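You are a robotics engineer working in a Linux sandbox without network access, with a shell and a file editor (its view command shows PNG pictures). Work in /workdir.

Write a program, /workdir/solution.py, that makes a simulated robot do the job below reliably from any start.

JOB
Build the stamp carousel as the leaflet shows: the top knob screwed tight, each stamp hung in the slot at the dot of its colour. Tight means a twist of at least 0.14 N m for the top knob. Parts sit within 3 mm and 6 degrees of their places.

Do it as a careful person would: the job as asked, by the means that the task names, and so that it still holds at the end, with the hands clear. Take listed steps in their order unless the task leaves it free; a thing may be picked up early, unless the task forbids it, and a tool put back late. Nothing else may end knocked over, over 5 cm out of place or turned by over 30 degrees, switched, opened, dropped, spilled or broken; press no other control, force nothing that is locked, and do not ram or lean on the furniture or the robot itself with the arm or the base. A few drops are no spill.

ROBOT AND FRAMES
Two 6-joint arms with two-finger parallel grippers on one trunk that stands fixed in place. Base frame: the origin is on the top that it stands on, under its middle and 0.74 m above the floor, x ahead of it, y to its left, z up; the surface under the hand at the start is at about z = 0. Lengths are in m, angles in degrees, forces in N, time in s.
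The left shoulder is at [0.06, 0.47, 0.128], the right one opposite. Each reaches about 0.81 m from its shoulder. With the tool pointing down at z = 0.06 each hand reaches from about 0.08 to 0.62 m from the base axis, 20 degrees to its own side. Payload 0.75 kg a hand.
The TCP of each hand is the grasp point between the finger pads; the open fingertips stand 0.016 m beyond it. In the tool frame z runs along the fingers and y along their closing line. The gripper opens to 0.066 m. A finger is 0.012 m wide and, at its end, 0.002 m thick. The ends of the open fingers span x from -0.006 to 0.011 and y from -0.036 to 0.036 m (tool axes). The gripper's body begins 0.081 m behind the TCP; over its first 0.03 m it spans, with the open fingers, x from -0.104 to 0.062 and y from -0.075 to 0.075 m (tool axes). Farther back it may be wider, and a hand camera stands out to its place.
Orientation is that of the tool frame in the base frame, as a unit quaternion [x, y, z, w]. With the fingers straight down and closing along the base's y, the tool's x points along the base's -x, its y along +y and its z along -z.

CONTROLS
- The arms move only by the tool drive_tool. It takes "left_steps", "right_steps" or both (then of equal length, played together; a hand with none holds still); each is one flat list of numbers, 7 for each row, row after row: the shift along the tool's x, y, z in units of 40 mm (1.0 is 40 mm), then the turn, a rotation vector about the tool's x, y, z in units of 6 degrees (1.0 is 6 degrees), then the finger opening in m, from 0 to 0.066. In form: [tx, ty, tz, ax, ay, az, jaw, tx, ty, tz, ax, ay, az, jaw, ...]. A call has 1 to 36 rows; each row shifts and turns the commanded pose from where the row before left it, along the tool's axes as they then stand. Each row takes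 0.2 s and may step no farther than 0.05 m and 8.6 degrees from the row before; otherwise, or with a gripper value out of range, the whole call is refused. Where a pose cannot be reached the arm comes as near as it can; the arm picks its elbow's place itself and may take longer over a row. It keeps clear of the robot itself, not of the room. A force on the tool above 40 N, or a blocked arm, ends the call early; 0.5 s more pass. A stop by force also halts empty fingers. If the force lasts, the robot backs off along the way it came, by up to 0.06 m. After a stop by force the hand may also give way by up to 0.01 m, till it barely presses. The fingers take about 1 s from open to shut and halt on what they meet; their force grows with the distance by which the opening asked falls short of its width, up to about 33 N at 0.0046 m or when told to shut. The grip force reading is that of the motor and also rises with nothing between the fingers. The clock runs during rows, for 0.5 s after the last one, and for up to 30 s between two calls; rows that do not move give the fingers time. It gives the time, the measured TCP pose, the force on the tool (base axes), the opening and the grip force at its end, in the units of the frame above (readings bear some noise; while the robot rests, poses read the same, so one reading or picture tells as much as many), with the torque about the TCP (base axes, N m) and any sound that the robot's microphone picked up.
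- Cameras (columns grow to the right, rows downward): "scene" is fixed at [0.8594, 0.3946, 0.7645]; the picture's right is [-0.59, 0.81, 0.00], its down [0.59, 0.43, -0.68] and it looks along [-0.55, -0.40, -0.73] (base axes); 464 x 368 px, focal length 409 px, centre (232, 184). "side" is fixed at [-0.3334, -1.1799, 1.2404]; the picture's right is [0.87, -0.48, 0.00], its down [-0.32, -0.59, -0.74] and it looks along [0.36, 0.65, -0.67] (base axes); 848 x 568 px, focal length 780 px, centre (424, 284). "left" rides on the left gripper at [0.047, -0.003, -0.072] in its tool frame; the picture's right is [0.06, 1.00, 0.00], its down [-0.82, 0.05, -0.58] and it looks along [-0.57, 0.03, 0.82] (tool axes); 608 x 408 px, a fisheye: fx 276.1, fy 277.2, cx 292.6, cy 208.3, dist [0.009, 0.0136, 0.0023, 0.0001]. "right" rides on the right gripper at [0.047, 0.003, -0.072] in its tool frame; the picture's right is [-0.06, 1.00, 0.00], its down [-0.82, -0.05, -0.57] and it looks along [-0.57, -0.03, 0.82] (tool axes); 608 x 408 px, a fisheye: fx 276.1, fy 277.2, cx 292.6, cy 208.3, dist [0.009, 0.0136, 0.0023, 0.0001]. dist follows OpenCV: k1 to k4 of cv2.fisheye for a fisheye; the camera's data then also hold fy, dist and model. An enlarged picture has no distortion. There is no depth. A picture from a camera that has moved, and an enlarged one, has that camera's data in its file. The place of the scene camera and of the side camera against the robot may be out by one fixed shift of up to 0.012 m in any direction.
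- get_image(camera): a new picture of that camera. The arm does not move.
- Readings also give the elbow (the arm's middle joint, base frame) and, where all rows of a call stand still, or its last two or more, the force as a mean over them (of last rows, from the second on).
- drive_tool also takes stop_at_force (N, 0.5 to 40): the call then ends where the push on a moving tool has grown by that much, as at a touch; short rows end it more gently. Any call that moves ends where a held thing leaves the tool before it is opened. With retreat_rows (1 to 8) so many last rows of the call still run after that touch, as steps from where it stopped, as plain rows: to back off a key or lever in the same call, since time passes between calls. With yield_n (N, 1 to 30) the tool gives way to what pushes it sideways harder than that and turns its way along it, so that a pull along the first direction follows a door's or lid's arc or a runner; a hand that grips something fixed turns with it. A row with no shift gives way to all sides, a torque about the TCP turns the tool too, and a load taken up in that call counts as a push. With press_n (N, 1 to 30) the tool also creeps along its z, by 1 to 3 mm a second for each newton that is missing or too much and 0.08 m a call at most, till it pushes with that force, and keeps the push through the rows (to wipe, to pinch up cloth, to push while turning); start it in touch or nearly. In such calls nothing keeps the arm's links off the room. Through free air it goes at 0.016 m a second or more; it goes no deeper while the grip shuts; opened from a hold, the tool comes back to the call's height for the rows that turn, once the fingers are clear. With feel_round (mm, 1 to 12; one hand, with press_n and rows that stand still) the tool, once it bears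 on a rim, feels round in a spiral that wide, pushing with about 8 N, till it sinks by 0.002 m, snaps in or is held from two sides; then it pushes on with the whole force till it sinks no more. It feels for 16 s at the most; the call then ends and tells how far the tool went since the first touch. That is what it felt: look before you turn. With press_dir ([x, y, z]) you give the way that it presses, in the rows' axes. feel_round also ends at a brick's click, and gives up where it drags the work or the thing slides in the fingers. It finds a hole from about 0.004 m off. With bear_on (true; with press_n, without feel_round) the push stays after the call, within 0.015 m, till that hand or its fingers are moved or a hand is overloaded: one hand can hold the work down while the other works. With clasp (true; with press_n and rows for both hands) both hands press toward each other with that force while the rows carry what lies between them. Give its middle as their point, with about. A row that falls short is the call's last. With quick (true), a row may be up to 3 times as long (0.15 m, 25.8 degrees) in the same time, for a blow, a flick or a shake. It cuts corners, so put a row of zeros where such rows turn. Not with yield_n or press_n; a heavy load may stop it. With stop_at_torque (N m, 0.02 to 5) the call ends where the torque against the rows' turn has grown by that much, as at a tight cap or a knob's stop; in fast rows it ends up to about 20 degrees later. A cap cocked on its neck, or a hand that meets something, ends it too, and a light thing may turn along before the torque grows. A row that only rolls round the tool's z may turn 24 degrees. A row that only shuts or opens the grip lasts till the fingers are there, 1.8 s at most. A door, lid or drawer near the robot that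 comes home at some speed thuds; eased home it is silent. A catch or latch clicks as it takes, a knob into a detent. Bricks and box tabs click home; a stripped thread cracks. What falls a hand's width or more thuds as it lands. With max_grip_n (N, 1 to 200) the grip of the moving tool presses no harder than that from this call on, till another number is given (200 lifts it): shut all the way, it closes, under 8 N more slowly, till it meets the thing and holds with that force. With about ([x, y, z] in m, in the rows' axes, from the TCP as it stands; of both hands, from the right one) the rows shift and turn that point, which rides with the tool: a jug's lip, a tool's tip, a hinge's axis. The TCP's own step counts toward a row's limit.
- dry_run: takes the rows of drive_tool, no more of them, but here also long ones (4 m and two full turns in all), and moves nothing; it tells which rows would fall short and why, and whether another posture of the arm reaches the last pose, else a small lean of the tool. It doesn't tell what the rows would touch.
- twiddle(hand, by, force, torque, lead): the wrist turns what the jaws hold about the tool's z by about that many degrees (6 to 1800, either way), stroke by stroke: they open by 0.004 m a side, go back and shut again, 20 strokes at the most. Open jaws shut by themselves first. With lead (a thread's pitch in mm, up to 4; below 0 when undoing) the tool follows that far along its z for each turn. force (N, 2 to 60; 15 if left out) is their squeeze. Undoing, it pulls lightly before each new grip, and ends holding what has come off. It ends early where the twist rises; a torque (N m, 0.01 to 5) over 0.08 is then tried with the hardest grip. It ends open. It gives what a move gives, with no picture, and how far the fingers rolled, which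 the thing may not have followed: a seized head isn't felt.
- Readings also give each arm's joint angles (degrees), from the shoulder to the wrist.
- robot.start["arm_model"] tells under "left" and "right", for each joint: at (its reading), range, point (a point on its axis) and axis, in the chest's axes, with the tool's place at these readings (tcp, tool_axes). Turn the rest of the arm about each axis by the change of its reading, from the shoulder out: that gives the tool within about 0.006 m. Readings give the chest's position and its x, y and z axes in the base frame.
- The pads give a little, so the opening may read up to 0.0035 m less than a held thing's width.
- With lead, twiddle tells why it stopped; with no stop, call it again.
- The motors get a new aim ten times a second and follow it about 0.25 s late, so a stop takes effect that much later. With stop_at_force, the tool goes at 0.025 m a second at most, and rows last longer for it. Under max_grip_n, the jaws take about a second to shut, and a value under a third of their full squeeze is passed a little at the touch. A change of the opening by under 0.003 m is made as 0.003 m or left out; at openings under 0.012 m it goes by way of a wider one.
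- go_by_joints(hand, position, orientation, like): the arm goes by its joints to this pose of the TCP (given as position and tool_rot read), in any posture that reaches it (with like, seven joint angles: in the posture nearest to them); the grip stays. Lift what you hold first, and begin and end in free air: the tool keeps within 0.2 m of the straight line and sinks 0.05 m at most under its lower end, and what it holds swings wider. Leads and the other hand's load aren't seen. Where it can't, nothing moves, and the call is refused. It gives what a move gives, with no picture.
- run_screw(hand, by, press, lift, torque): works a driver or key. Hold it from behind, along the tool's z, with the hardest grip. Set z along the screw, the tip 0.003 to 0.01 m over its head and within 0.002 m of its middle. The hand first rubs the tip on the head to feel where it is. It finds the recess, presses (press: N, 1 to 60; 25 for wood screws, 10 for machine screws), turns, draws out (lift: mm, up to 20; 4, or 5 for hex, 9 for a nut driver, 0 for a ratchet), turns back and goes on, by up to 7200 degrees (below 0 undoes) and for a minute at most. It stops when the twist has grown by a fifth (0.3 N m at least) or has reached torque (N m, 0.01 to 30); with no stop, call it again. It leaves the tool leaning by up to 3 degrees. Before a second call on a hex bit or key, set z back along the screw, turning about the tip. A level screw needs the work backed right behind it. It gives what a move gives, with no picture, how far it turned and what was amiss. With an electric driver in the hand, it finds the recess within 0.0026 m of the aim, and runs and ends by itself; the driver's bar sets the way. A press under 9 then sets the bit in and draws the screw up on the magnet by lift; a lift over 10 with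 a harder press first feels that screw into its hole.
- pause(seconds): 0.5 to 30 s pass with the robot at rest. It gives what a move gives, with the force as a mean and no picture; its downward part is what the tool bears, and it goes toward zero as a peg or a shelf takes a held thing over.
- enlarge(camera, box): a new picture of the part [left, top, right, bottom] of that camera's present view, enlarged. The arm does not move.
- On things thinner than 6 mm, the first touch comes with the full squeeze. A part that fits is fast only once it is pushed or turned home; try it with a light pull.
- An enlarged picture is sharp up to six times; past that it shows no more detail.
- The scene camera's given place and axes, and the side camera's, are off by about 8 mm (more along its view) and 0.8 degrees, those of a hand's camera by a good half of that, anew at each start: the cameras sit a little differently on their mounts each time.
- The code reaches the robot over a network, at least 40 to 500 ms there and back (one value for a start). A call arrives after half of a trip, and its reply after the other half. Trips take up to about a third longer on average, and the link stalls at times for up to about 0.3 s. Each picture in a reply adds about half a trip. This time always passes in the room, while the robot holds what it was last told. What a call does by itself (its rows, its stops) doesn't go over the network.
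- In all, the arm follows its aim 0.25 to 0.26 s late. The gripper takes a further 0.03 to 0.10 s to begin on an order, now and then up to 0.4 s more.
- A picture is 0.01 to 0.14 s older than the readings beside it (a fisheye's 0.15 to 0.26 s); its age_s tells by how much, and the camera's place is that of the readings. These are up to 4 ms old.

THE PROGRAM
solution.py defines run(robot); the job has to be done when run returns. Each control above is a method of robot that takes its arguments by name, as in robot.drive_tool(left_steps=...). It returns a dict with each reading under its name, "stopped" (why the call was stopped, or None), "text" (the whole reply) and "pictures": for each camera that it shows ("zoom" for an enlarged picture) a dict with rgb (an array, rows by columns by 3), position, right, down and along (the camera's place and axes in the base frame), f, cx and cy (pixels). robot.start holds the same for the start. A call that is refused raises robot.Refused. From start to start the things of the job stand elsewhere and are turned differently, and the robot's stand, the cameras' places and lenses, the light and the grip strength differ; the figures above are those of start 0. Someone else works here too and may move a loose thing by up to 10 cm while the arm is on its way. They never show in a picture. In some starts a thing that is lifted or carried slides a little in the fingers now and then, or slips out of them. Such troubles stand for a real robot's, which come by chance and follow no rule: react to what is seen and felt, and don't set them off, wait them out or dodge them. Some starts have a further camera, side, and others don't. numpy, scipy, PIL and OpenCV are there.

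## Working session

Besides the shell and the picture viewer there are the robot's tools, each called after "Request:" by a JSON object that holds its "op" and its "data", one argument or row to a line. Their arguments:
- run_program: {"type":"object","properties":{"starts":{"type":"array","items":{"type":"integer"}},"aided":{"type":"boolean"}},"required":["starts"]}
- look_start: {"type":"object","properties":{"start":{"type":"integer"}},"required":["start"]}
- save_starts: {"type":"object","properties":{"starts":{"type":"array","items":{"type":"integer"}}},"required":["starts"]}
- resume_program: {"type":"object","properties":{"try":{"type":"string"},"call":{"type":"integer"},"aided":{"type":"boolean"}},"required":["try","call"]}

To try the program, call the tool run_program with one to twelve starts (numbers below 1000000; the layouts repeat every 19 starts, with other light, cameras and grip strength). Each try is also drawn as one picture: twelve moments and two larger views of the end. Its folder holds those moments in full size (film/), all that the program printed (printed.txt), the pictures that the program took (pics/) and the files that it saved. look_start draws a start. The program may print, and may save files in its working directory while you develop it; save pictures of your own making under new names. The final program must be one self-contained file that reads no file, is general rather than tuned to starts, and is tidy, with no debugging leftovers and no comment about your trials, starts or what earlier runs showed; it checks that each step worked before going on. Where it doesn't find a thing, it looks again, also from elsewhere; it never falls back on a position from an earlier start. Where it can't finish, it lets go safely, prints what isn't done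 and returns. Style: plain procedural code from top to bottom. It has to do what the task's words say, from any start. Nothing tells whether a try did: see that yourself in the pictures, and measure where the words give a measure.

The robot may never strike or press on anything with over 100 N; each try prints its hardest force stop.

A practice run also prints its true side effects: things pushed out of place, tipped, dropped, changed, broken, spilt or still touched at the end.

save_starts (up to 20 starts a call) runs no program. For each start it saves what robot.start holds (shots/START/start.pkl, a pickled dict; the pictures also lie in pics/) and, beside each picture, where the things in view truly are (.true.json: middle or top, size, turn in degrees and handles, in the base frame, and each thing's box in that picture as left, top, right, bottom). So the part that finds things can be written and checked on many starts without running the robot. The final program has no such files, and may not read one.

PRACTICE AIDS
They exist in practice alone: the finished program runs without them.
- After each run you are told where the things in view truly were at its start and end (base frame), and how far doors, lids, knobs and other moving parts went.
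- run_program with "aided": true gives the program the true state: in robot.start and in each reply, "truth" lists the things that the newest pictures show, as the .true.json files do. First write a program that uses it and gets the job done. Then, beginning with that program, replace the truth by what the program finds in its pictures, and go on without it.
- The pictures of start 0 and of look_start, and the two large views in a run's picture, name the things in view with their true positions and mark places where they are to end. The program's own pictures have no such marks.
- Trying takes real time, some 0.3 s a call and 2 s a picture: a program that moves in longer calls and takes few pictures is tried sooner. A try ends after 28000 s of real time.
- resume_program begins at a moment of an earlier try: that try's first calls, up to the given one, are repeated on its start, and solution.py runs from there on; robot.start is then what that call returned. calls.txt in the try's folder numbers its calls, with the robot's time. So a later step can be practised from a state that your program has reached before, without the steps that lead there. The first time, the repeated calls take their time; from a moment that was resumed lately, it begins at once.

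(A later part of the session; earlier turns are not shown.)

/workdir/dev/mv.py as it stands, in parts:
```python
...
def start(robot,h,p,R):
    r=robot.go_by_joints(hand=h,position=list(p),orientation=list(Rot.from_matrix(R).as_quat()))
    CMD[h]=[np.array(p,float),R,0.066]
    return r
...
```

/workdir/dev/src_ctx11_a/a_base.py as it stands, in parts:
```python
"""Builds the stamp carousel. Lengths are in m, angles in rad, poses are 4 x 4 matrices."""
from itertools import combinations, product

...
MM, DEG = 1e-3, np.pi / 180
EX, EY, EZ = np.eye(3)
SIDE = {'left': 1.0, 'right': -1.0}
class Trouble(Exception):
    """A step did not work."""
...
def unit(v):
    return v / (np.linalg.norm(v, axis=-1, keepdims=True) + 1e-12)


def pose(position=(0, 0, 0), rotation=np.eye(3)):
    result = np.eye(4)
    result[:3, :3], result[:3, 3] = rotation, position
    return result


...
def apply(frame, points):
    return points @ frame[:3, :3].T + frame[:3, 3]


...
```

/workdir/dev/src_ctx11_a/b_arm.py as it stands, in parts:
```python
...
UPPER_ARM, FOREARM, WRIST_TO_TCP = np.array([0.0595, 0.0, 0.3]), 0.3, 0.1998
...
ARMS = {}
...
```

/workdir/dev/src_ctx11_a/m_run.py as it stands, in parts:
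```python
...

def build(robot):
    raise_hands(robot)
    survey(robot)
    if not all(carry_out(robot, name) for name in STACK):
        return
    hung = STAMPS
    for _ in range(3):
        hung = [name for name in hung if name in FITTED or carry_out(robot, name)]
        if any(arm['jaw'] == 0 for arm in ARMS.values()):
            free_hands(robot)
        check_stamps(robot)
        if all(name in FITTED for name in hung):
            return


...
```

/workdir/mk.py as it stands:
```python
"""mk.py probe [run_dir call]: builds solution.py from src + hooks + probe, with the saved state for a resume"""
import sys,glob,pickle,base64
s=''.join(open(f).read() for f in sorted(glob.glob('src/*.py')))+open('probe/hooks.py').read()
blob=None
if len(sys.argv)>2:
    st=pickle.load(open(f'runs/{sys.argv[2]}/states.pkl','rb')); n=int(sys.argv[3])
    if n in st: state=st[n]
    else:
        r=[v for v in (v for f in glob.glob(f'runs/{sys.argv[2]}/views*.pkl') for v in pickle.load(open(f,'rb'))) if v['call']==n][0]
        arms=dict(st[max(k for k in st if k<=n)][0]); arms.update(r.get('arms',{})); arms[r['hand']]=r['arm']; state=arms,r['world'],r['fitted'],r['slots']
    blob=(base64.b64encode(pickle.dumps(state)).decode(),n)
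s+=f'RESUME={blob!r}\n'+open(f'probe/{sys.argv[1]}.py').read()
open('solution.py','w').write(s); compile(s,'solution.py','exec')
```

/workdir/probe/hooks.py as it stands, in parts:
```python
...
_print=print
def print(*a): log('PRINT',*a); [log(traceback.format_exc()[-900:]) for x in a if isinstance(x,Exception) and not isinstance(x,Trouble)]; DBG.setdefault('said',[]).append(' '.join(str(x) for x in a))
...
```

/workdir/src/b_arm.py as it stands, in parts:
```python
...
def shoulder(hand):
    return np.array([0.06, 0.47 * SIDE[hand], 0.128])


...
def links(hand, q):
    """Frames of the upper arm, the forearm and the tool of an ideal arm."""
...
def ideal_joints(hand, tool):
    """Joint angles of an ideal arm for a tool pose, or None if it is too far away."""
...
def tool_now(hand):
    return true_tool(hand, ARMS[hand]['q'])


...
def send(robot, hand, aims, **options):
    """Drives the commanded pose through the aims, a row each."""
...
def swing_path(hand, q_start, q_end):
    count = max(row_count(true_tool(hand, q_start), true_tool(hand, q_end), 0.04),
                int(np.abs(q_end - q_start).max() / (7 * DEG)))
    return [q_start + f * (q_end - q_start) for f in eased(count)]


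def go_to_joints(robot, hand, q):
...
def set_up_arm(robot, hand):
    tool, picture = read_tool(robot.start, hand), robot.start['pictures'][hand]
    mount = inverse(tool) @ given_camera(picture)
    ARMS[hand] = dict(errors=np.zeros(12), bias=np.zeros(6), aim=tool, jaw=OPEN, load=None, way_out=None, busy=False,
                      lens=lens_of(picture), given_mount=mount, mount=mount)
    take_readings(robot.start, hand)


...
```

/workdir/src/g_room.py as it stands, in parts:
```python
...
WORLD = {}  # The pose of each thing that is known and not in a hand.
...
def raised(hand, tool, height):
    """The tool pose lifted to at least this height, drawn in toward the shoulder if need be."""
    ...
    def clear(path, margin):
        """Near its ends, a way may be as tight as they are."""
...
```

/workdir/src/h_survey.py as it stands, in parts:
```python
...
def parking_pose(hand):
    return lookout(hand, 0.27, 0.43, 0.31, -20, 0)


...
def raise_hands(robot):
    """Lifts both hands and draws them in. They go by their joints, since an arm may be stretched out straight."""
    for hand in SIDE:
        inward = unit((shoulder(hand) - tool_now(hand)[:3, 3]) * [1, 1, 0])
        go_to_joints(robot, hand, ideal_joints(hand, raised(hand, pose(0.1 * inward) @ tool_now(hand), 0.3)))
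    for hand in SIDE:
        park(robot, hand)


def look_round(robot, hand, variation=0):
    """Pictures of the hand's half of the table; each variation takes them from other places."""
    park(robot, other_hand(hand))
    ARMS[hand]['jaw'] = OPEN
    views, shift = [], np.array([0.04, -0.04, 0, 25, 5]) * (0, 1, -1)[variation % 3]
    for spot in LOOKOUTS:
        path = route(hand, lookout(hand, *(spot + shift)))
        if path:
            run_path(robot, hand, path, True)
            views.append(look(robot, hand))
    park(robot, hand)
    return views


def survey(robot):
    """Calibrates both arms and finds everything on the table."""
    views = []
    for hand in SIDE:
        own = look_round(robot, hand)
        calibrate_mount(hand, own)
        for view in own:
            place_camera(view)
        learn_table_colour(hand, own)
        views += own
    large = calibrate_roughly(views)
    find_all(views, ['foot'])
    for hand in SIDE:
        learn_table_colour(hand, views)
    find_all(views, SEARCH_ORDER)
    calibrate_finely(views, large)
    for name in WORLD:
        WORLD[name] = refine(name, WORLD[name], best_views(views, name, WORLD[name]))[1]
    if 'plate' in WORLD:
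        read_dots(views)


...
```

```bash
cd /workdir && cat src/f_calib.py; cat kin.py
```

```text
# ---------------------------------------------------------------- calibrating the arms

ARM_SPREAD = np.r_[np.array([0.5, 0.5, 0.5, 2, 2, 2]) * DEG, np.array([5, 3, 2]) * MM, np.array([0.5, 0.5, 0.2]) * DEG,
                   np.full(3, 0.1) * MM, np.full(3, 0.2) * DEG]
FINGERTIPS = pose((0.004, 0, 0.008))


def sighting(view, name, frame):
    """A thing's pose as one camera sees it, with a matrix that scales an error of it by how surely it is seen."""
    match = match_edges(view, name, frame, 1.5 * MM)
    trust = 0.1 * match['weight'] / (match['blur'] ** 2 + match['gap'] ** 2)
    spread = np.linalg.inv(match['slope'].T @ (match['slope'] * trust[:, None]) + np.eye(6))
    spread += np.diag(np.r_[np.full(3, 0.2 * MM), np.full(3, 0.1 * DEG)] ** 2)
    return dict(view=view, name=name, seen=inverse(view['camera']) @ frame,
                scale=np.linalg.inv(np.linalg.cholesky(spread)))


def adjust(sightings, landmarks):
    """Fits the errors of both arms to the sightings. A sighting that disagrees with the rest counts little.

    landmarks holds a pose and its spread for each name. Returns the sightings that agree."""
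    hands, names = list(ARMS), list(landmarks)
    views = {id(s['view']): s['view'] for s in sightings}
    spread = np.concatenate([ARM_SPREAD] * len(hands) + [landmarks[name][1] for name in names])

    def unpack(x):
        arms, things = np.split(x * spread, [len(ARM_SPREAD) * len(hands)])
        arms = dict(zip(hands, arms.reshape(len(hands), -1)))
        mounts = {hand: nudge(FINGERTIPS, arms[hand][12:]) @ inverse(FINGERTIPS) @ ARMS[hand]['mount']
                  for hand in hands}
        return arms, mounts, {name: nudge(landmarks[name][0], step) for name, step in zip(names, things.reshape(-1, 6))}

    def misses(x):
        arms, mounts, frames = unpack(x)
        cameras = {key: true_tool(view['hand'], view['q'], arms[view['hand']]) @ mounts[view['hand']]
                   for key, view in views.items()}
        return np.array([s['scale'] @ difference(frames[s['name']], cameras[id(s['view'])] @ s['seen'])
                         for s in sightings])

    x = np.zeros(len(spread))
    for k, hand in enumerate(hands):
        x[k * len(ARM_SPREAD):][:12] = ARMS[hand]['errors'] / ARM_SPREAD[:12]
    for tolerance in (100, 30, 10, 5, 3, 3):
        miss = misses(x)
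        slope = np.stack([(misses(x + 1e-4 * e) - miss).ravel() / 1e-4 for e in np.eye(len(x))], 1)
        step = np.zeros(len(x))
        for _ in range(10):
            left = ((miss + (slope @ step).reshape(-1, 6)) ** 2).sum(1)
            trust = np.repeat(1 / (1 + left / tolerance ** 2), 6)
            step = -np.linalg.solve(slope.T @ (slope * trust[:, None]) + np.eye(len(x)),
                                    slope.T @ (trust * miss.ravel()) + x)
        x += step
    agreeing = [s for s, miss in zip(sightings, misses(x)) if np.linalg.norm(miss) < 8]
    arms, mounts, _ = unpack(x)
    for hand in hands:
        ARMS[hand].update(errors=arms[hand][:12], mount=mounts[hand])
    return agreeing


def level(frame, height):
    """The upright pose at this height that is nearest to the frame."""
    return pose((*frame[:2, 3], height)) @ turn(EZ * np.arctan2(frame[1, 0], frame[0, 0]))


def calibrate_roughly(views):
    """Calibrates on the large things, which each picture shows well enough by itself."""
    found = {name: [] for name in ('foot', 'plate', *BOARDS)}
    for view in views:
        plan = plan_of([view], TABLE_AREA)
        for name in found:
            for guess in candidates(plan, name, 2):
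                frame = fit(name, guess, [view], 20, (4, 4, 10), (12, 8, 6, 4, 3, 2, 2))
                support, share = edge_support(view, name, frame)
                if support > 0.72 and share > 0.5:
                    found[name].append((view, frame))
                    break
    sightings, landmarks = [], {}
    for name, seen in found.items():
        if seen:
            places = np.array([frame[:2, 3] for _, frame in seen])
            near = np.linalg.norm(places[:, None] - places, axis=2) < 0.06
            chief = near.sum(1).argmax()
            home = level(seen[chief][1], BOARD_TOP if name == 'plate' else 0)
            height = 3 if name == 'plate' else 0.3
            landmarks[name] = home, np.r_[np.array([50, 50, height]) * MM, np.array([0.1, 0.1, 20]) * DEG]
            for (view, frame), keep in zip(seen, near[chief]):
                if keep:
                    slots = np.round(difference(frame, home)[5] / (45 * DEG)) if name == 'plate' else 0
                    sightings.append(sighting(view, name, frame @ turn(EZ * slots * 45 * DEG)))
    agreeing = adjust(sightings, landmarks) if sightings else []
    for view in views:
        place_camera(view)
    return agreeing, landmarks


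def calibrate_finely(views, large):
    """Adds every small thing in WORLD to the sightings of the large ones and calibrates again."""
    sightings, landmarks = large
    for name in STAMPS + ('bearing', 'collar', 'dish', 'knob'):
        if name in WORLD:
            frame = WORLD[name]
            _, shift, tilt = variants(name, frame)[-1]
            landmarks[name] = frame, np.r_[np.array(shift) * MM, np.array(tilt) * DEG]
            for view in views:
                if np.linalg.norm(view['camera'][:3, 3] - frame[:3, 3]) < 0.55:
                    seen = fit(name, frame, [view], 5, 2, (3, 2, 1.2))
                    support, share = edge_support(view, name, seen)
                    if support > 0.55 and share > 0.9:
                        sightings.append(sighting(view, name, seen))
    adjust(sightings, landmarks)
    for view in views:
        place_camera(view)


"""kin.py layouts seed [v]: runs the job on a fake robot with stubbed vision"""
import os; os.environ['OMP_NUM_THREADS']='1'; os.environ['OPENBLAS_NUM_THREADS']='1'
from dev.lib import *
import S,traceback
V=len(sys.argv)>3
class Fake:
    class Refused(Exception): pass
    def __init__(s): s.t=0; s.n=0
    def reply(s,h,q,stopped=None):
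        a=ARMS[h]; T=links(h,q)[2]; s.n+=1
        w=a['jaw'] if a['jaw'] else 2*GRIPS[a['part']][1]-.0025
        return {'stopped':stopped,h+'_position':T[:3,3],h+'_tool_rot':Rotation.from_matrix(T[:3,:3]).as_quat(),h+'_joint angles':np.insert(q/DEG,2,0),h+'_gripper_width':w,h+'_torque':[0,0,.3],h+'_wrist_force':[0,0,0]}
    def drive_tool(s,left_steps=None,right_steps=None,**o):
        h='left' if left_steps else 'right'; rows=np.reshape(left_steps or right_steps,(-1,7)); assert len(rows)<=36; s.t+=.2*len(rows)+.7
        for r in rows:
            assert np.linalg.norm(r[:3])*.04<=.05 and (np.linalg.norm(r[3:6])*6<=8.6 or not r[:5].any() and abs(r[5])<=4),r
            s.aim[h]=s.aim[h]@nudge(np.eye(4),np.r_[r[:3]*.04,r[3:6]*6*DEG])
        stop=None
        if 'stop_at_torque' in o:
            WORLD['knob'][2,3]-=.001
            if WORLD['knob'][2,3]<.1555: stop='torque'
        return s.land(h,stop)
    def land(s,h,stop=None):
        o=ideal_joints(h,s.aim[h]); q=o+sag(h,o)-ARMS[h]['bias']; q=np.clip(s.q[h],q-FRICTION_LAG,q+FRICTION_LAG)+rng.normal(size=6)*.05*DEG; s.q[h]=q
        return s.reply(h,q,stop)
    def go_by_joints(s,hand,position,orientation,like): s.aim[hand]=pose(position,Rotation.from_quat(orientation).as_matrix()); return s.land(hand)
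said=[]; S.ATTEMPTS=4
def wrap(n,f):
    o=getattr(S,n)
    def g(*a,**k): r=o(*a,**k); f(r,*a); return r
    setattr(S,n,g)
def jig(f,t,r): return nudge(f,np.r_[rng.normal(size=3)*t*MM,rng.normal(size=3)*r*DEG])
S.look=lambda robot,hand: dict(hand=hand,camera=tool_now(hand)); S.look_closely=lambda robot,hand,*a: dict(hand=hand,camera=tool_now(hand))
S.without=lambda v,n,o=S.without: o(v,n) if 'clear' in v else v; S.fit=lambda name,g,*a: jig(g,.15,.1); S.edge_support=lambda *a:(.9,1); S.quality=lambda *a:.9; S.evidence=lambda *a:1
S.fit_plate=lambda g,v: g; S.refine=lambda n,g,*a:(.9,jig(g,.15,0)); S.seen_on_carousel=lambda n,v: place_of(n)@turn(EZ*rng.uniform(0,7)*(n=='plate')); S.review=lambda v,n: n in WORLD; S.recognised=lambda *a: True
S.print=lambda *a: said.append('!'+' '.join(traceback.format_exc()[-400:] if isinstance(x,Exception) and not isinstance(x,Trouble) else str(x) for x in a).replace('Trying again: ',''))
def carry(r,name):
    if r[0] is None: return said.append('!nogrip '+name)
    (h,part,lean),tool,rest=r
    said.append(f"{name}:{h[0]}{lean/DEG:.0f}"+'N'*(part=='neck')+('' if rest is None else '>%s%d,%d'%('U' if rest[2,2]>.5 else 'L',rest[0,3]*100,rest[1,3]*100)))
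wrap('next_carry',carry)
def grabbed(r,robot,name,grip,tool): a=ARMS[grip[0]]; a['held']=nudge(a['held'],np.r_[rng.normal(size=3)*[.7,0,.7]*MM,0,rng.normal()*.3*DEG,0])
wrap('grasp',grabbed)
def tight(r,*a): WORLD['plate']=WORLD['plate']@turn(-EZ*rng.uniform(0,40)*DEG)
wrap('tighten',tight)
def why(robot,hand,goal):
    p=route(hand,goal)
    if p is None:
        q=joints_for(hand,goal); sp=carried_spheres(hand)
        said.append('!goal %s q%s %s start %s'%((goal[:3,3]/MM).round(),None if q is None else (q/DEG).round(),None if q is None else {n:round(float(g)/MM,1) for n in ['']+list(WORLD) for g in [room(hand,q,sp,[n] if n else [])] if g<.009 and (not n or g<room(hand,q,sp,[]))},(ARMS[hand]['q']/DEG).round()))
        pickle.dump((ARMS,WORLD,FITTED,SLOTS,hand,goal),open('/tmp/fail.pkl','wb'))
    run_path(robot,hand,p,True)
S.travel=why
wrap('enter_slot',lambda r,robot,h,slot: V and said.append('@%.0f'%(np.arctan2(*place_of(slot)[1::-1,0])/DEG)))
wrap('turn_plate',lambda r,robot,h,a: V and said.append('%+.0f'%(a/DEG)))
REAL=list(pickle.load(open('runs/037_start195/states.pkl','rb')).values())[0][0]
W=pickle.load(open('worlds.pkl','rb'))
W[4]=list(pickle.load(open('runs/037_start194/states.pkl','rb')).values())[0][1]
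def setup(k,seed):
    global rng
    rng=np.random.default_rng([k,seed]); WORLD.clear(); WORLD.update({n:settled(n,f) if n in STACK+STAMPS else f.copy() for n,f in W[k].items()}); FITTED.clear(); said.clear(); SLOTS.update({n:(-j+3)%8 for j,n in enumerate(STAMPS)})
    r=Fake(); r.aim={}; r.q={}
    for h in SIDE:
        ARMS[h]=dict(errors=rng.normal(size=12)*ARM_SPREAD[:12]*.8,bias=np.zeros(6),jaw=OPEN,load=None,way_out=None,busy=False,width=OPEN,mount=REAL[h]['mount'],lens=REAL[h]['lens'])
        q=joints_for(h,lookout(h,.27,.43,.31,-20,0)); ARMS[h]['q']=r.q[h]=q; synchronise(r,h)
    return r
if __name__=='__main__':
  for k in (sorted(W) if sys.argv[1]=='all' else sorted(W)[int(sys.argv[1][1])::2] if sys.argv[1][0]=='h' else map(int,sys.argv[1].split(','))):
    for seed in map(int,sys.argv[2].split(',')):
        r=setup(k,seed); t0=time.time(); S.raise_hands=S.survey=lambda robot: None
        try: S.run(r)
        except Exception: said.append('!'+traceback.format_exc()[-500:])
        out=[s for s in said if V or s[0]=='!' or '>' in s]; out=[s for i,s in enumerate(out) if V or s not in out[:i]]
        print(k,seed,'t=%d calls=%d cpu=%d'%(r.t,r.n,time.time()-t0),WORLD['foot'][:2,3]*100,' '.join(out)[:900],flush=True)
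```

```bash
cd /workdir && cat > e.py <<'E'
from dev.ed import *
sub('a_base.py',"from itertools import","from contextlib import suppress\nfrom itertools import")
sub('h_survey.py',"""        inward = unit((shoulder(hand) - tool_now(hand)[:3, 3]) * [1, 1, 0])
        go_to_joints(robot, hand, ideal_joints(hand, raised(hand, pose(0.1 * inward) @ tool_now(hand), 0.3)))
""","""        drawn_in = pose((shoulder(hand) - tool_now(hand)[:3, 3]) * [0.2, 0.2, 0]) @ tool_now(hand)
        go_to_joints(robot, hand, ideal_joints(hand, raised(hand, drawn_in, 0.3)))
""")
sub('h_survey.py',"def survey(robot):","def survey(robot, variation):")
sub('h_survey.py',"own = look_round(robot, hand)","own = look_round(robot, hand, variation)")
sub('h_survey.py',"def look_round(robot, hand, variation=0):","def look_round(robot, hand, variation):")
sub('m_run.py',"""def build(robot):
    raise_hands(robot)
    survey(robot)
""",'''def get_ready(robot):
    for hand in SIDE:
        set_up_arm(robot, hand)
    for attempt in range(3):
        try:
            WORLD.clear()
            raise_hands(robot)
            survey(robot, attempt)
            return
        except Exception as trouble:
            print('Trying again:', trouble)
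    raise Trouble('the table cannot be surveyed')


def build(robot):
    get_ready(robot)
''')
E
python e.py; sed -i 's/S.raise_hands=S.survey=lambda robot: None/S.get_ready=lambda robot: None/' kin.py; grep -n "look_round(" src/*.py; awk 'length>120' src/*.py; cat > probe/p10.py <<'E'
class Loud:
    def __init__(s,r): s.r=r; s.start=r.start; s.Refused=r.Refused
    def __getattr__(s,n):
        def f(**k):
            rep=getattr(s.r,n)(**k); h=k.get('hand') or ('left' if 'left_steps' in k else 'right')
            _print(n,h,rep['stopped'],rep['clock'],rep[h+'_position'],rep[h+'_joint angles'])
            return rep
        return f
def run(robot):
    for h in SIDE: set_up_arm(robot,h); _print(robot.start[h+'_position'],robot.start[h+'_joint angles'])
    try: raise_hands(Loud(robot))
    except Exception as e: _print(e)
E
python mk.py p10
```

```text
src/h_survey.py:33:def look_round(robot, hand, variation):
src/h_survey.py:51:        own = look_round(robot, hand, variation)
src/h_survey.py:94:    views = look_round(robot, hand, variation)
src/h_survey.py:97:    if not review(views + look_round(robot, other_hand(hand), variation), current):
```

Request:
{"op": "run_program", "data": {
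  "starts": [247,0],
  "aided": true
}}

```text
start 247: the program ran to its end; ended at 9 s after 3 calls; force stops 0; side effects: none; picture: runs/050_start247/film.png
truly, at the start (base frame, m): carousel foot middle [0.365, -0.04, 0.083], turned -90.0 degrees; chrome column middle [0.417, 0.337, 0.038], turned -154.0 degrees; brass bearing middle [0.461, 0.354, 0.005], turned -52.0 degrees; slotted plate middle [0.325, 0.228, 0.02], turned -94.0 degrees; teal collar middle [0.266, 0.345, 0.018], turned -94.0 degrees; clip dish middle [0.389, -0.438, 0.018], turned -134.0 degrees; round stamp middle [0.4, -0.25, 0.04], turned -90.0 degrees; round stamp middle [0.3, -0.336, 0.04], turned 42.0 degrees; round stamp middle [0.4, -0.366, 0.04], turned -90.0 degrees; round stamp middle [0.32, -0.192, 0.04], turned -90.0 degrees; round stamp middle [0.223, -0.407, 0.013], turned -67.0 degrees; round stamp middle [0.493, -0.308, 0.013], turned 87.0 degrees; round stamp middle [0.32, -0.25, 0.04], turned -90.0 degrees; round stamp middle [0.4, -0.192, 0.04], turned -90.0 degrees; top knob middle [0.32, -0.438, 0.019], turned 0.0 degrees; leaflet middle [0.609, -0.03, 0.133], turned -91.0 degrees
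truly, at the end (base frame, m): carousel foot middle [0.365, -0.04, 0.083], turned -90.0 degrees; chrome column middle [0.417, 0.337, 0.038], turned -154.0 degrees; brass bearing middle [0.461, 0.354, 0.005], turned -52.0 degrees; slotted plate middle [0.325, 0.228, 0.02], turned -94.0 degrees; teal collar middle [0.266, 0.345, 0.018], turned -94.0 degrees; clip dish middle [0.389, -0.438, 0.018], turned -134.0 degrees; round stamp middle [0.4, -0.25, 0.04], turned -90.0 degrees; round stamp middle [0.3, -0.336, 0.04], turned 42.0 degrees; round stamp middle [0.4, -0.366, 0.04], turned -90.0 degrees; round stamp middle [0.32, -0.192, 0.04], turned -90.0 degrees; round stamp middle [0.223, -0.407, 0.013], turned -67.0 degrees; round stamp middle [0.493, -0.308, 0.013], turned 87.0 degrees; round stamp middle [0.32, -0.25, 0.04], turned -90.0 degrees; round stamp middle [0.4, -0.192, 0.04], turned -90.0 degrees; top knob middle [0.32, -0.438, 0.019], turned 0.0 degrees; stamp board middle [0.355, -0.32, 0.004], turned -90.0 degrees
[0.3524, 0.0244, 0.2008] [56.7, 52.9, 0.0, 9.6, 0.2, 119.9, 56.4]
[0.2883, -0.2045, 0.2973] [49.3, 0.3, 0.0, 76.3, 0.0, 104.3, 49.1]
go_by_joints left None 1.6 [0.3411, 0.0405, 0.2451] [56.7, 51.7, 0.0, 1.9, 0.2, 126.7, 56.4]
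go_by_joints right None 2.7 [0.2434, -0.2561, 0.301] [49.4, -12.6, 0.0, 89.7, 0.0, 103.8, 49.2]
drive_tool left stopped in row 23 (left hand): the arm was blocked; the commanded pose is now the measured one 8.5 [0.4302, 0.175, 0.3575] [37.8, 39.2, 0.0, 1.1, 2.3, 127.1, 29.4]
stopped in row 23 (left hand): the arm was blocked; the commanded pose is now the measured one

start 0: the program ran to its end; ended at 9 s after 4 calls; force stops 0; side effects: none; picture: runs/050_start0/film.png
truly, at the start (base frame, m): carousel foot middle [0.365, -0.04, 0.083], turned -90.0 degrees; chrome column middle [0.417, 0.337, 0.038], turned -154.0 degrees; brass bearing middle [0.461, 0.354, 0.005], turned -52.0 degrees; slotted plate middle [0.325, 0.228, 0.02], turned -94.0 degrees; teal collar middle [0.266, 0.345, 0.018], turned -94.0 degrees; clip dish middle [0.389, -0.438, 0.018], turned -134.0 degrees; round stamp middle [0.4, -0.25, 0.04], turned -90.0 degrees; round stamp middle [0.3, -0.336, 0.04], turned 42.0 degrees; round stamp middle [0.4, -0.366, 0.04], turned -90.0 degrees; round stamp middle [0.32, -0.192, 0.04], turned -90.0 degrees; round stamp middle [0.223, -0.407, 0.013], turned -67.0 degrees; round stamp middle [0.493, -0.308, 0.013], turned 87.0 degrees; round stamp middle [0.32, -0.25, 0.04], turned -90.0 degrees; round stamp middle [0.4, -0.192, 0.04], turned -90.0 degrees; top knob middle [0.32, -0.438, 0.019], turned 0.0 degrees; stamp board middle [0.355, -0.32, 0.004], turned -90.0 degrees
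truly, at the end (base frame, m): carousel foot middle [0.365, -0.04, 0.083], turned -90.0 degrees; chrome column middle [0.417, 0.337, 0.038], turned -154.0 degrees; brass bearing middle [0.461, 0.354, 0.005], turned -52.0 degrees; slotted plate middle [0.325, 0.228, 0.02], turned -94.0 degrees; teal collar middle [0.266, 0.345, 0.018], turned -94.0 degrees; clip dish middle [0.389, -0.438, 0.018], turned -134.0 degrees; round stamp middle [0.4, -0.25, 0.04], turned -90.0 degrees; round stamp middle [0.3, -0.336, 0.04], turned 42.0 degrees; round stamp middle [0.4, -0.366, 0.04], turned -90.0 degrees; round stamp middle [0.32, -0.192, 0.04], turned -90.0 degrees; round stamp middle [0.223, -0.407, 0.013], turned -67.0 degrees; round stamp middle [0.493, -0.308, 0.013], turned 87.0 degrees; round stamp middle [0.32, -0.25, 0.04], turned -90.0 degrees; round stamp middle [0.4, -0.192, 0.04], turned -90.0 degrees; top knob middle [0.32, -0.438, 0.019], turned 0.0 degrees; stamp board middle [0.355, -0.32, 0.004], turned -90.0 degrees
[0.3479, 0.0541, 0.2151] [55.3, 34.3, 0.0, 41.7, 0.1, 105.1, 55.0]
[0.3307, -0.3106, 0.2819] [30.5, -7.4, 0.0, 88.1, 0.0, 100.0, 30.3]
go_by_joints left None 1.3 [0.2917, 0.1333, 0.2973] [55.4, 13.2, 0.0, 59.3, 0.1, 108.7, 55.1]
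go_by_joints right None 2.4 [0.2796, -0.3408, 0.3015] [30.5, -18.0, 0.0, 94.6, 0.0, 103.7, 30.3]
drive_tool left None 6.3 [0.272, 0.4313, 0.3113] [10.6, -25.1, 0.0, 98.4, -0.3, 106.3, -9.6]
drive_tool right None 8.7 [0.2686, -0.4303, 0.3121] [10.7, -25.7, 0.0, 98.6, 0.1, 106.6, -9.1]
```

```bash
cd /workdir && (python kin.py h0 1,2 > /tmp/k0.txt 2>&1 &  sleep 3; python kin.py h1 1,2 > /tmp/k1.txt 2>&1; wait); cat /tmp/k0.txt /tmp/k1.txt | sed 's/!The carousel is built./OK/' | cut -c1-250
```

```text
Still running in the background as job /tmp/bash_jobs.1000/8ed63c71d739 (pid 7145).
```

```bash
cd /workdir && cat > probe/p10.py <<'E'
class Loud:
    def __init__(s,r): s.r=r; s.start=r.start; s.Refused=r.Refused
    def __getattr__(s,n):
        def f(**k):
            rep=getattr(s.r,n)(**k); h=k.get('hand') or ('left' if 'left_steps' in k else 'right')
            _print(n,h,np.round(k.get('like',[]),0),rep['stopped'],rep['clock'],rep[h+'_position'],rep[h+'_joint angles'],[l for l in rep['text'].split('\n') if not l.startswith(('left_','right_','chest','clock'))])
            return rep
        return f
def run(robot):
    _print([j['range'] for j in robot.start['arm_model']['left']['joints']] if 'joints' in robot.start['arm_model']['left'] else robot.start['arm_model']['left'])
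    for h in SIDE: set_up_arm(robot,h)
    r=Loud(robot); h='left'
    for f in (0.3,0.4,0.5):
        drawn_in = pose((shoulder(h) - tool_now(h)[:3, 3]) * [f, f, 0]) @ tool_now(h)
        try: go_to_joints(r, h, ideal_joints(h, raised(h, drawn_in, 0.3)))
        except Exception as e: _print(e)
        if ARMS[h]['q'][2]>20*DEG: break
    go_to_joints(r,h,ideal_joints(h,parking_pose(h)))
E
python mk.py p10
```

```text
(no output)
```

Request:
{"op": "run_program", "data": {
  "starts": [247],
  "aided": true
}}

```text
start 247: the program ran to its end; ended at 6 s after 4 calls; force stops 0; side effects: none; picture: runs/051_start247/film.png
truly, at the start (base frame, m): carousel foot middle [0.365, -0.04, 0.083], turned -90.0 degrees; chrome column middle [0.417, 0.337, 0.038], turned -154.0 degrees; brass bearing middle [0.461, 0.354, 0.005], turned -52.0 degrees; slotted plate middle [0.325, 0.228, 0.02], turned -94.0 degrees; teal collar middle [0.266, 0.345, 0.018], turned -94.0 degrees; clip dish middle [0.389, -0.438, 0.018], turned -134.0 degrees; round stamp middle [0.4, -0.25, 0.04], turned -90.0 degrees; round stamp middle [0.3, -0.336, 0.04], turned 42.0 degrees; round stamp middle [0.4, -0.366, 0.04], turned -90.0 degrees; round stamp middle [0.32, -0.192, 0.04], turned -90.0 degrees; round stamp middle [0.223, -0.407, 0.013], turned -67.0 degrees; round stamp middle [0.493, -0.308, 0.013], turned 87.0 degrees; round stamp middle [0.32, -0.25, 0.04], turned -90.0 degrees; round stamp middle [0.4, -0.192, 0.04], turned -90.0 degrees; top knob middle [0.32, -0.438, 0.019], turned 0.0 degrees; leaflet middle [0.609, -0.03, 0.133], turned -91.0 degrees
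truly, at the end (base frame, m): carousel foot middle [0.365, -0.04, 0.083], turned -90.0 degrees; chrome column middle [0.417, 0.337, 0.038], turned -154.0 degrees; brass bearing middle [0.461, 0.354, 0.005], turned -52.0 degrees; slotted plate middle [0.325, 0.228, 0.02], turned -94.0 degrees; teal collar middle [0.266, 0.345, 0.018], turned -94.0 degrees; clip dish middle [0.389, -0.438, 0.018], turned -134.0 degrees; round stamp middle [0.4, -0.25, 0.04], turned -90.0 degrees; round stamp middle [0.3, -0.336, 0.04], turned 42.0 degrees; round stamp middle [0.4, -0.366, 0.04], turned -90.0 degrees; round stamp middle [0.32, -0.192, 0.04], turned -90.0 degrees; round stamp middle [0.223, -0.407, 0.013], turned -67.0 degrees; round stamp middle [0.493, -0.308, 0.013], turned 87.0 degrees; round stamp middle [0.32, -0.25, 0.04], turned -90.0 degrees; round stamp middle [0.4, -0.192, 0.04], turned -90.0 degrees; top knob middle [0.32, -0.438, 0.019], turned 0.0 degrees; stamp board middle [0.355, -0.32, 0.004], turned -90.0 degrees
{'at': [56.69, 52.88, 0.0, 9.61, 0.16, 119.86, 56.41], 'range': [[-175.0, 175.0], [-104.0, 70.0], [0.0, 0.0], [2.0, 178.0], [-175.0, 175.0], [-105.0, 126.0], [-175.0, 175.0]], 'point': [[0.06, 0.47, -0.048], [0.06, 0.47, 0.0], [0.06, 0.47, 0.0], [0.2111, 0.2401, 0.1336], [0.3086, 0.0918, 0.226], [0.3573, 0.0177, 0.2722], [0.3547, 0.0212, 0.1675]], 'axis': [[0.0, 0.0, -1.0], [0.8357, 0.5492, 0.0], [0.0, 0.0, 0.0], [0.8357, 0.5492, 0.0], [-0.4871, 0.7412, -0.4619], [0.8364, 0.5481, -0.0025], [0.0246, -0.0329, 0.9992]], 'slides': [False, False, False, False, False, False, False], 'tcp': [0.3524, 0.0243, 0.0726], 'tool_axes': [[-0.9997, 0.005, 0.024], [0.0058, 0.9994, 0.0328], [-0.0238, 0.0329, -0.9992]]}
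go_by_joints left [ 57.   6.   0.  68.   0. 108.  56.] None 1.9 [0.341, 0.0407, 0.2459] [56.7, 51.6, 0.0, 1.9, 0.2, 126.7, 56.4] []
go_by_joints left [ 57.  -9.   0.  85.   0. 103.  56.] None 3.1 [0.341, 0.0407, 0.2459] [56.7, 51.6, 0.0, 1.9, 0.2, 126.7, 56.4] []
go_by_joints left [ 57. -18.   0.  94.   0. 103.  56.] None 4.1 [0.341, 0.0407, 0.2459] [56.7, 51.6, 0.0, 1.9, 0.2, 126.7, 56.4] []
go_by_joints left [ 11. -26.   0.  98.   0. 106.  -9.] None 5.8 [0.414, 0.146, 0.3436] [41.8, 40.8, 0.0, 1.1, 2.1, 127.0, 33.9] []
```

```bash
cd /workdir && cat /tmp/k0.txt /tmp/k1.txt | sed 's/!The carousel is built./OK/' | cut -c1-250; cat > probe/p10.py <<'E'
class Loud:
    def __init__(s,r): s.r=r; s.start=r.start; s.Refused=r.Refused
    def __getattr__(s,n):
        def f(**k):
            rep=getattr(s.r,n)(**k); h=k.get('hand') or ('left' if 'left_steps' in k else 'right')
            _print(n[:5],(rep['stopped'] or '')[:50],rep[h+'_position'],rep[h+'_joint angles'],[l[60:170] for l in rep['text'].split('\n') if 'out of reach' in l])
            return rep
        return f
def run(robot):
    for h in SIDE: set_up_arm(robot,h)
    r=Loud(robot); h='left'; a=ARMS[h]
    q=a['q']+np.array([0,-14,0,0,-10,0])*DEG
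    send(r,h,[links(h,x)[2] for x in swing_path(h,a['q'],q)])
    out=unit(apply(a['aim'],-EZ*WRIST_TO_TCP)-shoulder(h))
    for d in (0.0005,0.001,0.002,0.01,0.02):
        send(r,h,[pose(out*d)@a['aim']]*2)
    for d in (0.001,0.002,0.003,0.005,0.01):
        send(r,h,[pose(-out*d)@a['aim']]*2)
E
python mk.py p10
```

```text
0 1 t=738 calls=317 cpu=37 [23.55 -4.04] purple:r-70>U50,-37 blue:r125>L48,-53 blue:r55>U48,-50 OK
0 2 t=716 calls=312 cpu=40 [23.59 -3.88] purple:r-70>U50,-37 blue:r90N>L48,-53 blue:r55>U48,-50 OK
2 1 t=645 calls=282 cpu=23 [22.93 -4.01] OK
2 2 t=634 calls=275 cpu=22 [23.02 -4.02] OK
4 1 t=614 calls=271 cpu=21 [22.4  -3.84] OK
4 2 t=601 calls=267 cpu=23 [22.46 -4.  ] OK
6 1 t=790 calls=350 cpu=55 [23.35 -3.85] collar:l-55>U44,26 knob:r-138>L44,-48 knob:r42>U44,-50 purple:r-107N>L44,-34 purple:r55>U44,-37 OK
6 2 t=765 calls=337 cpu=56 [23.48 -3.91] collar:l-55>U44,26 knob:r-138>L44,-48 knob:r42>U44,-50 purple:r-107N>L44,-34 purple:r55>U44,-37 OK
8 1 t=654 calls=286 cpu=27 [23.56 -3.89] yellow:r-70>U45,-37 OK
8 2 t=644 calls=286 cpu=26 [23.38 -3.93] yellow:r-70>U45,-37 OK
10 1 t=671 calls=293 cpu=37 [19.93  0.01] knob:r-138>L42,-45 knob:r42>U42,-47 OK
10 2 t=695 calls=303 cpu=37 [19.99  0.01] knob:r-138>L42,-45 knob:r42>U42,-47 OK
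12 1 t=574 calls=260 cpu=21 [26.7  -4.29] OK
12 2 t=579 calls=266 cpu=20 [26.69 -4.23] OK
14 1 t=611 calls=269 cpu=21 [23.47 -4.4 ] OK
14 2 t=659 calls=284 cpu=22 [23.46 -4.46] OK
16 1 t=644 calls=285 cpu=26 [22.09 -2.55] yellow:r-70>U47,-34 OK
16 2 t=655 calls=290 cpu=25 [21.94 -2.6 ] yellow:r-70>U47,-34 OK
18 1 t=616 calls=270 cpu=20 [22.38 -3.8 ] OK
18 2 t=636 calls=276 cpu=21 [22.68 -3.84] OK
1 1 t=681 calls=308 cpu=38 [22.27 -1.97] collar:l-55>U50,29 yellow:r-107N>L41,-34 yellow:r55>U41,-37 OK
1 2 t=717 calls=317 cpu=40 [22.79 -2.03] collar:l-55>U50,29 yellow:r-107N>L41,-34 yellow:r55>U41,-37 OK
3 1 t=689 calls=300 cpu=37 [23.59 -4.04] purple:r-125>L50,-34 purple:r55>U50,-37 OK
3 2 t=691 calls=301 cpu=36 [23.54 -3.94] purple:r-125>L50,-34 purple:r55>U50,-37 OK
5 1 t=596 calls=269 cpu=22 [23.01 -4.09] OK
5 2 t=621 calls=276 cpu=22 [22.91 -3.54] OK
7 1 t=837 calls=323 cpu=42 [26.2  -4.31] knob:r15>U42,-47 !nogrip blue !no grip reached the blue stamp !the blue stamp cannot be found !Not fitted: blue
7 2 t=823 calls=321 cpu=46 [26.21 -4.25] knob:r15>U42,-47 !nogrip blue !no grip reached the blue stamp !the blue stamp cannot be found !Not fitted: blue
9 1 t=631 calls=278 cpu=23 [23.5 -3.9] OK
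9 2 t=624 calls=271 cpu=22 [23.52 -3.9 ] OK
11 1 t=708 calls=307 cpu=35 [23.06 -3.99] yellow:r-125>L51,-34 yellow:r55>U51,-37 OK
11 2 t=683 calls=301 cpu=36 [23.15 -4.02] yellow:r-125>L51,-34 yellow:r55>U51,-37 OK
13 1 t=628 calls=280 cpu=28 [26.53 -3.95] collar:l-55>U48,28 purple:r-55>U42,-50 OK
13 2 t=660 calls=291 cpu=30 [26.41 -4.08] collar:l-55>U48,28 purple:r-55>U41,-37 OK
15 1 t=615 calls=273 cpu=23 [22.52 -3.95] OK
15 2 t=615 calls=274 cpu=22 [22.44 -3.93] OK
17 1 t=662 calls=289 cpu=24 [23.36 -4.04] yellow:r-55>U41,-37 OK
17 2 t=645 calls=289 cpu=23 [23.46 -4.03] yellow:r-55>U41,-37 OK
```

Request:
{"op": "run_program", "data": {
  "starts": [247],
  "aided": true
}}

```text
start 247: the program ran to its end; ended at 11 s after 11 calls; force stops 0; side effects: none; picture: runs/052_start247/film.png
truly, at the start (base frame, m): carousel foot middle [0.365, -0.04, 0.083], turned -90.0 degrees; chrome column middle [0.417, 0.337, 0.038], turned -154.0 degrees; brass bearing middle [0.461, 0.354, 0.005], turned -52.0 degrees; slotted plate middle [0.325, 0.228, 0.02], turned -94.0 degrees; teal collar middle [0.266, 0.345, 0.018], turned -94.0 degrees; clip dish middle [0.389, -0.438, 0.018], turned -134.0 degrees; round stamp middle [0.4, -0.25, 0.04], turned -90.0 degrees; round stamp middle [0.3, -0.336, 0.04], turned 42.0 degrees; round stamp middle [0.4, -0.366, 0.04], turned -90.0 degrees; round stamp middle [0.32, -0.192, 0.04], turned -90.0 degrees; round stamp middle [0.223, -0.407, 0.013], turned -67.0 degrees; round stamp middle [0.493, -0.308, 0.013], turned 87.0 degrees; round stamp middle [0.32, -0.25, 0.04], turned -90.0 degrees; round stamp middle [0.4, -0.192, 0.04], turned -90.0 degrees; top knob middle [0.32, -0.438, 0.019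], turned 0.0 degrees; leaflet middle [0.609, -0.03, 0.133], turned -91.0 degrees
truly, at the end (base frame, m): carousel foot middle [0.365, -0.04, 0.083], turned -90.0 degrees; chrome column middle [0.417, 0.337, 0.038], turned -154.0 degrees; brass bearing middle [0.461, 0.354, 0.005], turned -52.0 degrees; slotted plate middle [0.325, 0.228, 0.02], turned -94.0 degrees; teal collar middle [0.266, 0.345, 0.018], turned -94.0 degrees; clip dish middle [0.389, -0.438, 0.018], turned -134.0 degrees; round stamp middle [0.4, -0.25, 0.04], turned -90.0 degrees; round stamp middle [0.3, -0.336, 0.04], turned 42.0 degrees; round stamp middle [0.4, -0.366, 0.04], turned -90.0 degrees; round stamp middle [0.32, -0.192, 0.04], turned -90.0 degrees; round stamp middle [0.223, -0.407, 0.013], turned -67.0 degrees; round stamp middle [0.493, -0.308, 0.013], turned 87.0 degrees; round stamp middle [0.32, -0.25, 0.04], turned -90.0 degrees; round stamp middle [0.4, -0.192, 0.04], turned -90.0 degrees; top knob middle [0.32, -0.438, 0.019], turned 0.0 degrees; stamp board middle [0.355, -0.32, 0.004], turned -90.0 degrees
drive  [0.3524, 0.0214, 0.3288] [56.8, 40.8, 0.0, 7.6, 0.2, 111.1, 56.8] []
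drive  [0.3528, 0.021, 0.328] [56.8, 39.1, 0.0, 11.3, 0.2, 109.2, 56.8] []
drive  [0.3524, 0.0213, 0.3291] [56.8, 38.7, 0.0, 11.7, 0.2, 109.0, 56.8] []
drive  [0.3524, 0.0213, 0.3291] [56.8, 38.8, 0.0, 11.6, 0.2, 109.1, 56.4] []
drive  [0.3524, 0.0213, 0.3291] [56.8, 38.8, 0.0, 11.6, 0.2, 109.1, 56.4] ['w 1 (row 1: the arm is stretched; short by 0.01 m and 0.0 degrees)']
drive  [0.3524, 0.0213, 0.3291] [56.8, 38.8, 0.0, 11.6, 0.2, 109.1, 56.4] ['w 1 (row 1: the arm is stretched; short by 0.021 m and 0.0 degrees)']
drive  [0.3524, 0.0213, 0.3291] [56.8, 39.0, 0.0, 11.2, 0.2, 109.3, 56.4] []
drive  [0.3496, 0.0261, 0.3416] [56.8, 42.0, 0.0, 2.1, 0.2, 113.6, 56.3] []
drive  [0.3496, 0.0261, 0.3416] [56.8, 42.0, 0.0, 2.1, 0.2, 113.6, 56.3] ['w 1 (row 1: joint 3 at its end (1 is at the shoulder); short by 0.005 m and 0.0 degrees)']
drive  [0.3518, 0.0231, 0.3306] [56.8, 42.3, 0.0, 3.9, 0.2, 112.9, 56.3] ['w 1 (row 1: joint 3 at its end (1 is at the shoulder); short by 0.005 m and 0.0 degrees)']
drive  [0.35, 0.0252, 0.3359] [56.8, 42.1, 0.0, 3.2, 0.2, 113.5, 56.3] ['w 1 (row 1: joint 3 at its end (1 is at the shoulder); short by 0.01 m and 0.0 degrees)']
```

```bash
cd /workdir && python - <<'E'
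s=open('probe/p10.py').read(); s=s[:s.index("    q=a['q']+np")]
s+='''    for change in ((0,-22,0,0,-26,0),(0,12,18,0,24,0),(0,-20,30,0,-10,0)):
        send(r,h,[links(h,x)[2] for x in swing_path(h,a['q'],a['q']+np.array(change)*DEG)])
    raise_hands(r)
'''
open('probe/p10.py','w').write(s)
E
python mk.py p10
```

```text
(no output)
```

Request:
{"op": "run_program", "data": {
  "starts": [247],
  "aided": true
}}

```text
start 247: the program ran to its end; ended at 16 s after 7 calls; force stops 0; side effects: none; picture: runs/053_start247/film.png
truly, at the start (base frame, m): carousel foot middle [0.365, -0.04, 0.083], turned -90.0 degrees; chrome column middle [0.417, 0.337, 0.038], turned -154.0 degrees; brass bearing middle [0.461, 0.354, 0.005], turned -52.0 degrees; slotted plate middle [0.325, 0.228, 0.02], turned -94.0 degrees; teal collar middle [0.266, 0.345, 0.018], turned -94.0 degrees; clip dish middle [0.389, -0.438, 0.018], turned -134.0 degrees; round stamp middle [0.4, -0.25, 0.04], turned -90.0 degrees; round stamp middle [0.3, -0.336, 0.04], turned 42.0 degrees; round stamp middle [0.4, -0.366, 0.04], turned -90.0 degrees; round stamp middle [0.32, -0.192, 0.04], turned -90.0 degrees; round stamp middle [0.223, -0.407, 0.013], turned -67.0 degrees; round stamp middle [0.493, -0.308, 0.013], turned 87.0 degrees; round stamp middle [0.32, -0.25, 0.04], turned -90.0 degrees; round stamp middle [0.4, -0.192, 0.04], turned -90.0 degrees; top knob middle [0.32, -0.438, 0.019], turned 0.0 degrees; leaflet middle [0.609, -0.03, 0.133], turned -91.0 degrees
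truly, at the end (base frame, m): carousel foot middle [0.365, -0.04, 0.083], turned -90.0 degrees; chrome column middle [0.417, 0.337, 0.038], turned -154.0 degrees; brass bearing middle [0.461, 0.354, 0.005], turned -52.0 degrees; slotted plate middle [0.325, 0.228, 0.02], turned -94.0 degrees; teal collar middle [0.266, 0.345, 0.018], turned -94.0 degrees; clip dish middle [0.389, -0.438, 0.018], turned -134.0 degrees; round stamp middle [0.4, -0.25, 0.04], turned -90.0 degrees; round stamp middle [0.3, -0.336, 0.04], turned 42.0 degrees; round stamp middle [0.4, -0.366, 0.04], turned -90.0 degrees; round stamp middle [0.32, -0.192, 0.04], turned -90.0 degrees; round stamp middle [0.223, -0.407, 0.013], turned -67.0 degrees; round stamp middle [0.493, -0.308, 0.013], turned 87.0 degrees; round stamp middle [0.32, -0.25, 0.04], turned -90.0 degrees; round stamp middle [0.4, -0.192, 0.04], turned -90.0 degrees; top knob middle [0.32, -0.438, 0.019], turned 0.0 degrees; stamp board middle [0.355, -0.32, 0.004], turned -90.0 degrees
drive  [0.3582, 0.011, 0.4354] [57.0, 32.7, 0.0, 7.6, -0.1, 94.9, 56.7] []
drive  [0.3349, 0.0471, 0.2102] [56.9, 44.7, 0.0, 24.0, 0.1, 119.5, 56.9] []
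drive  [0.3029, 0.0955, 0.2309] [57.0, 25.2, 0.0, 54.3, 0.2, 109.2, 56.9] []
go_by  [0.2559, 0.1668, 0.2978] [57.1, 8.1, 0.0, 66.7, 0.2, 113.7, 57.1] []
go_by  [0.2441, -0.2558, 0.3011] [49.3, -12.5, 0.0, 89.6, 0.0, 103.8, 49.1] []
drive  [0.2691, 0.4322, 0.3112] [10.4, -25.7, 0.0, 98.9, -0.1, 106.3, -9.4] []
drive  [0.2682, -0.4332, 0.3126] [10.2, -25.7, 0.0, 98.6, -0.1, 106.7, -9.6] []
```

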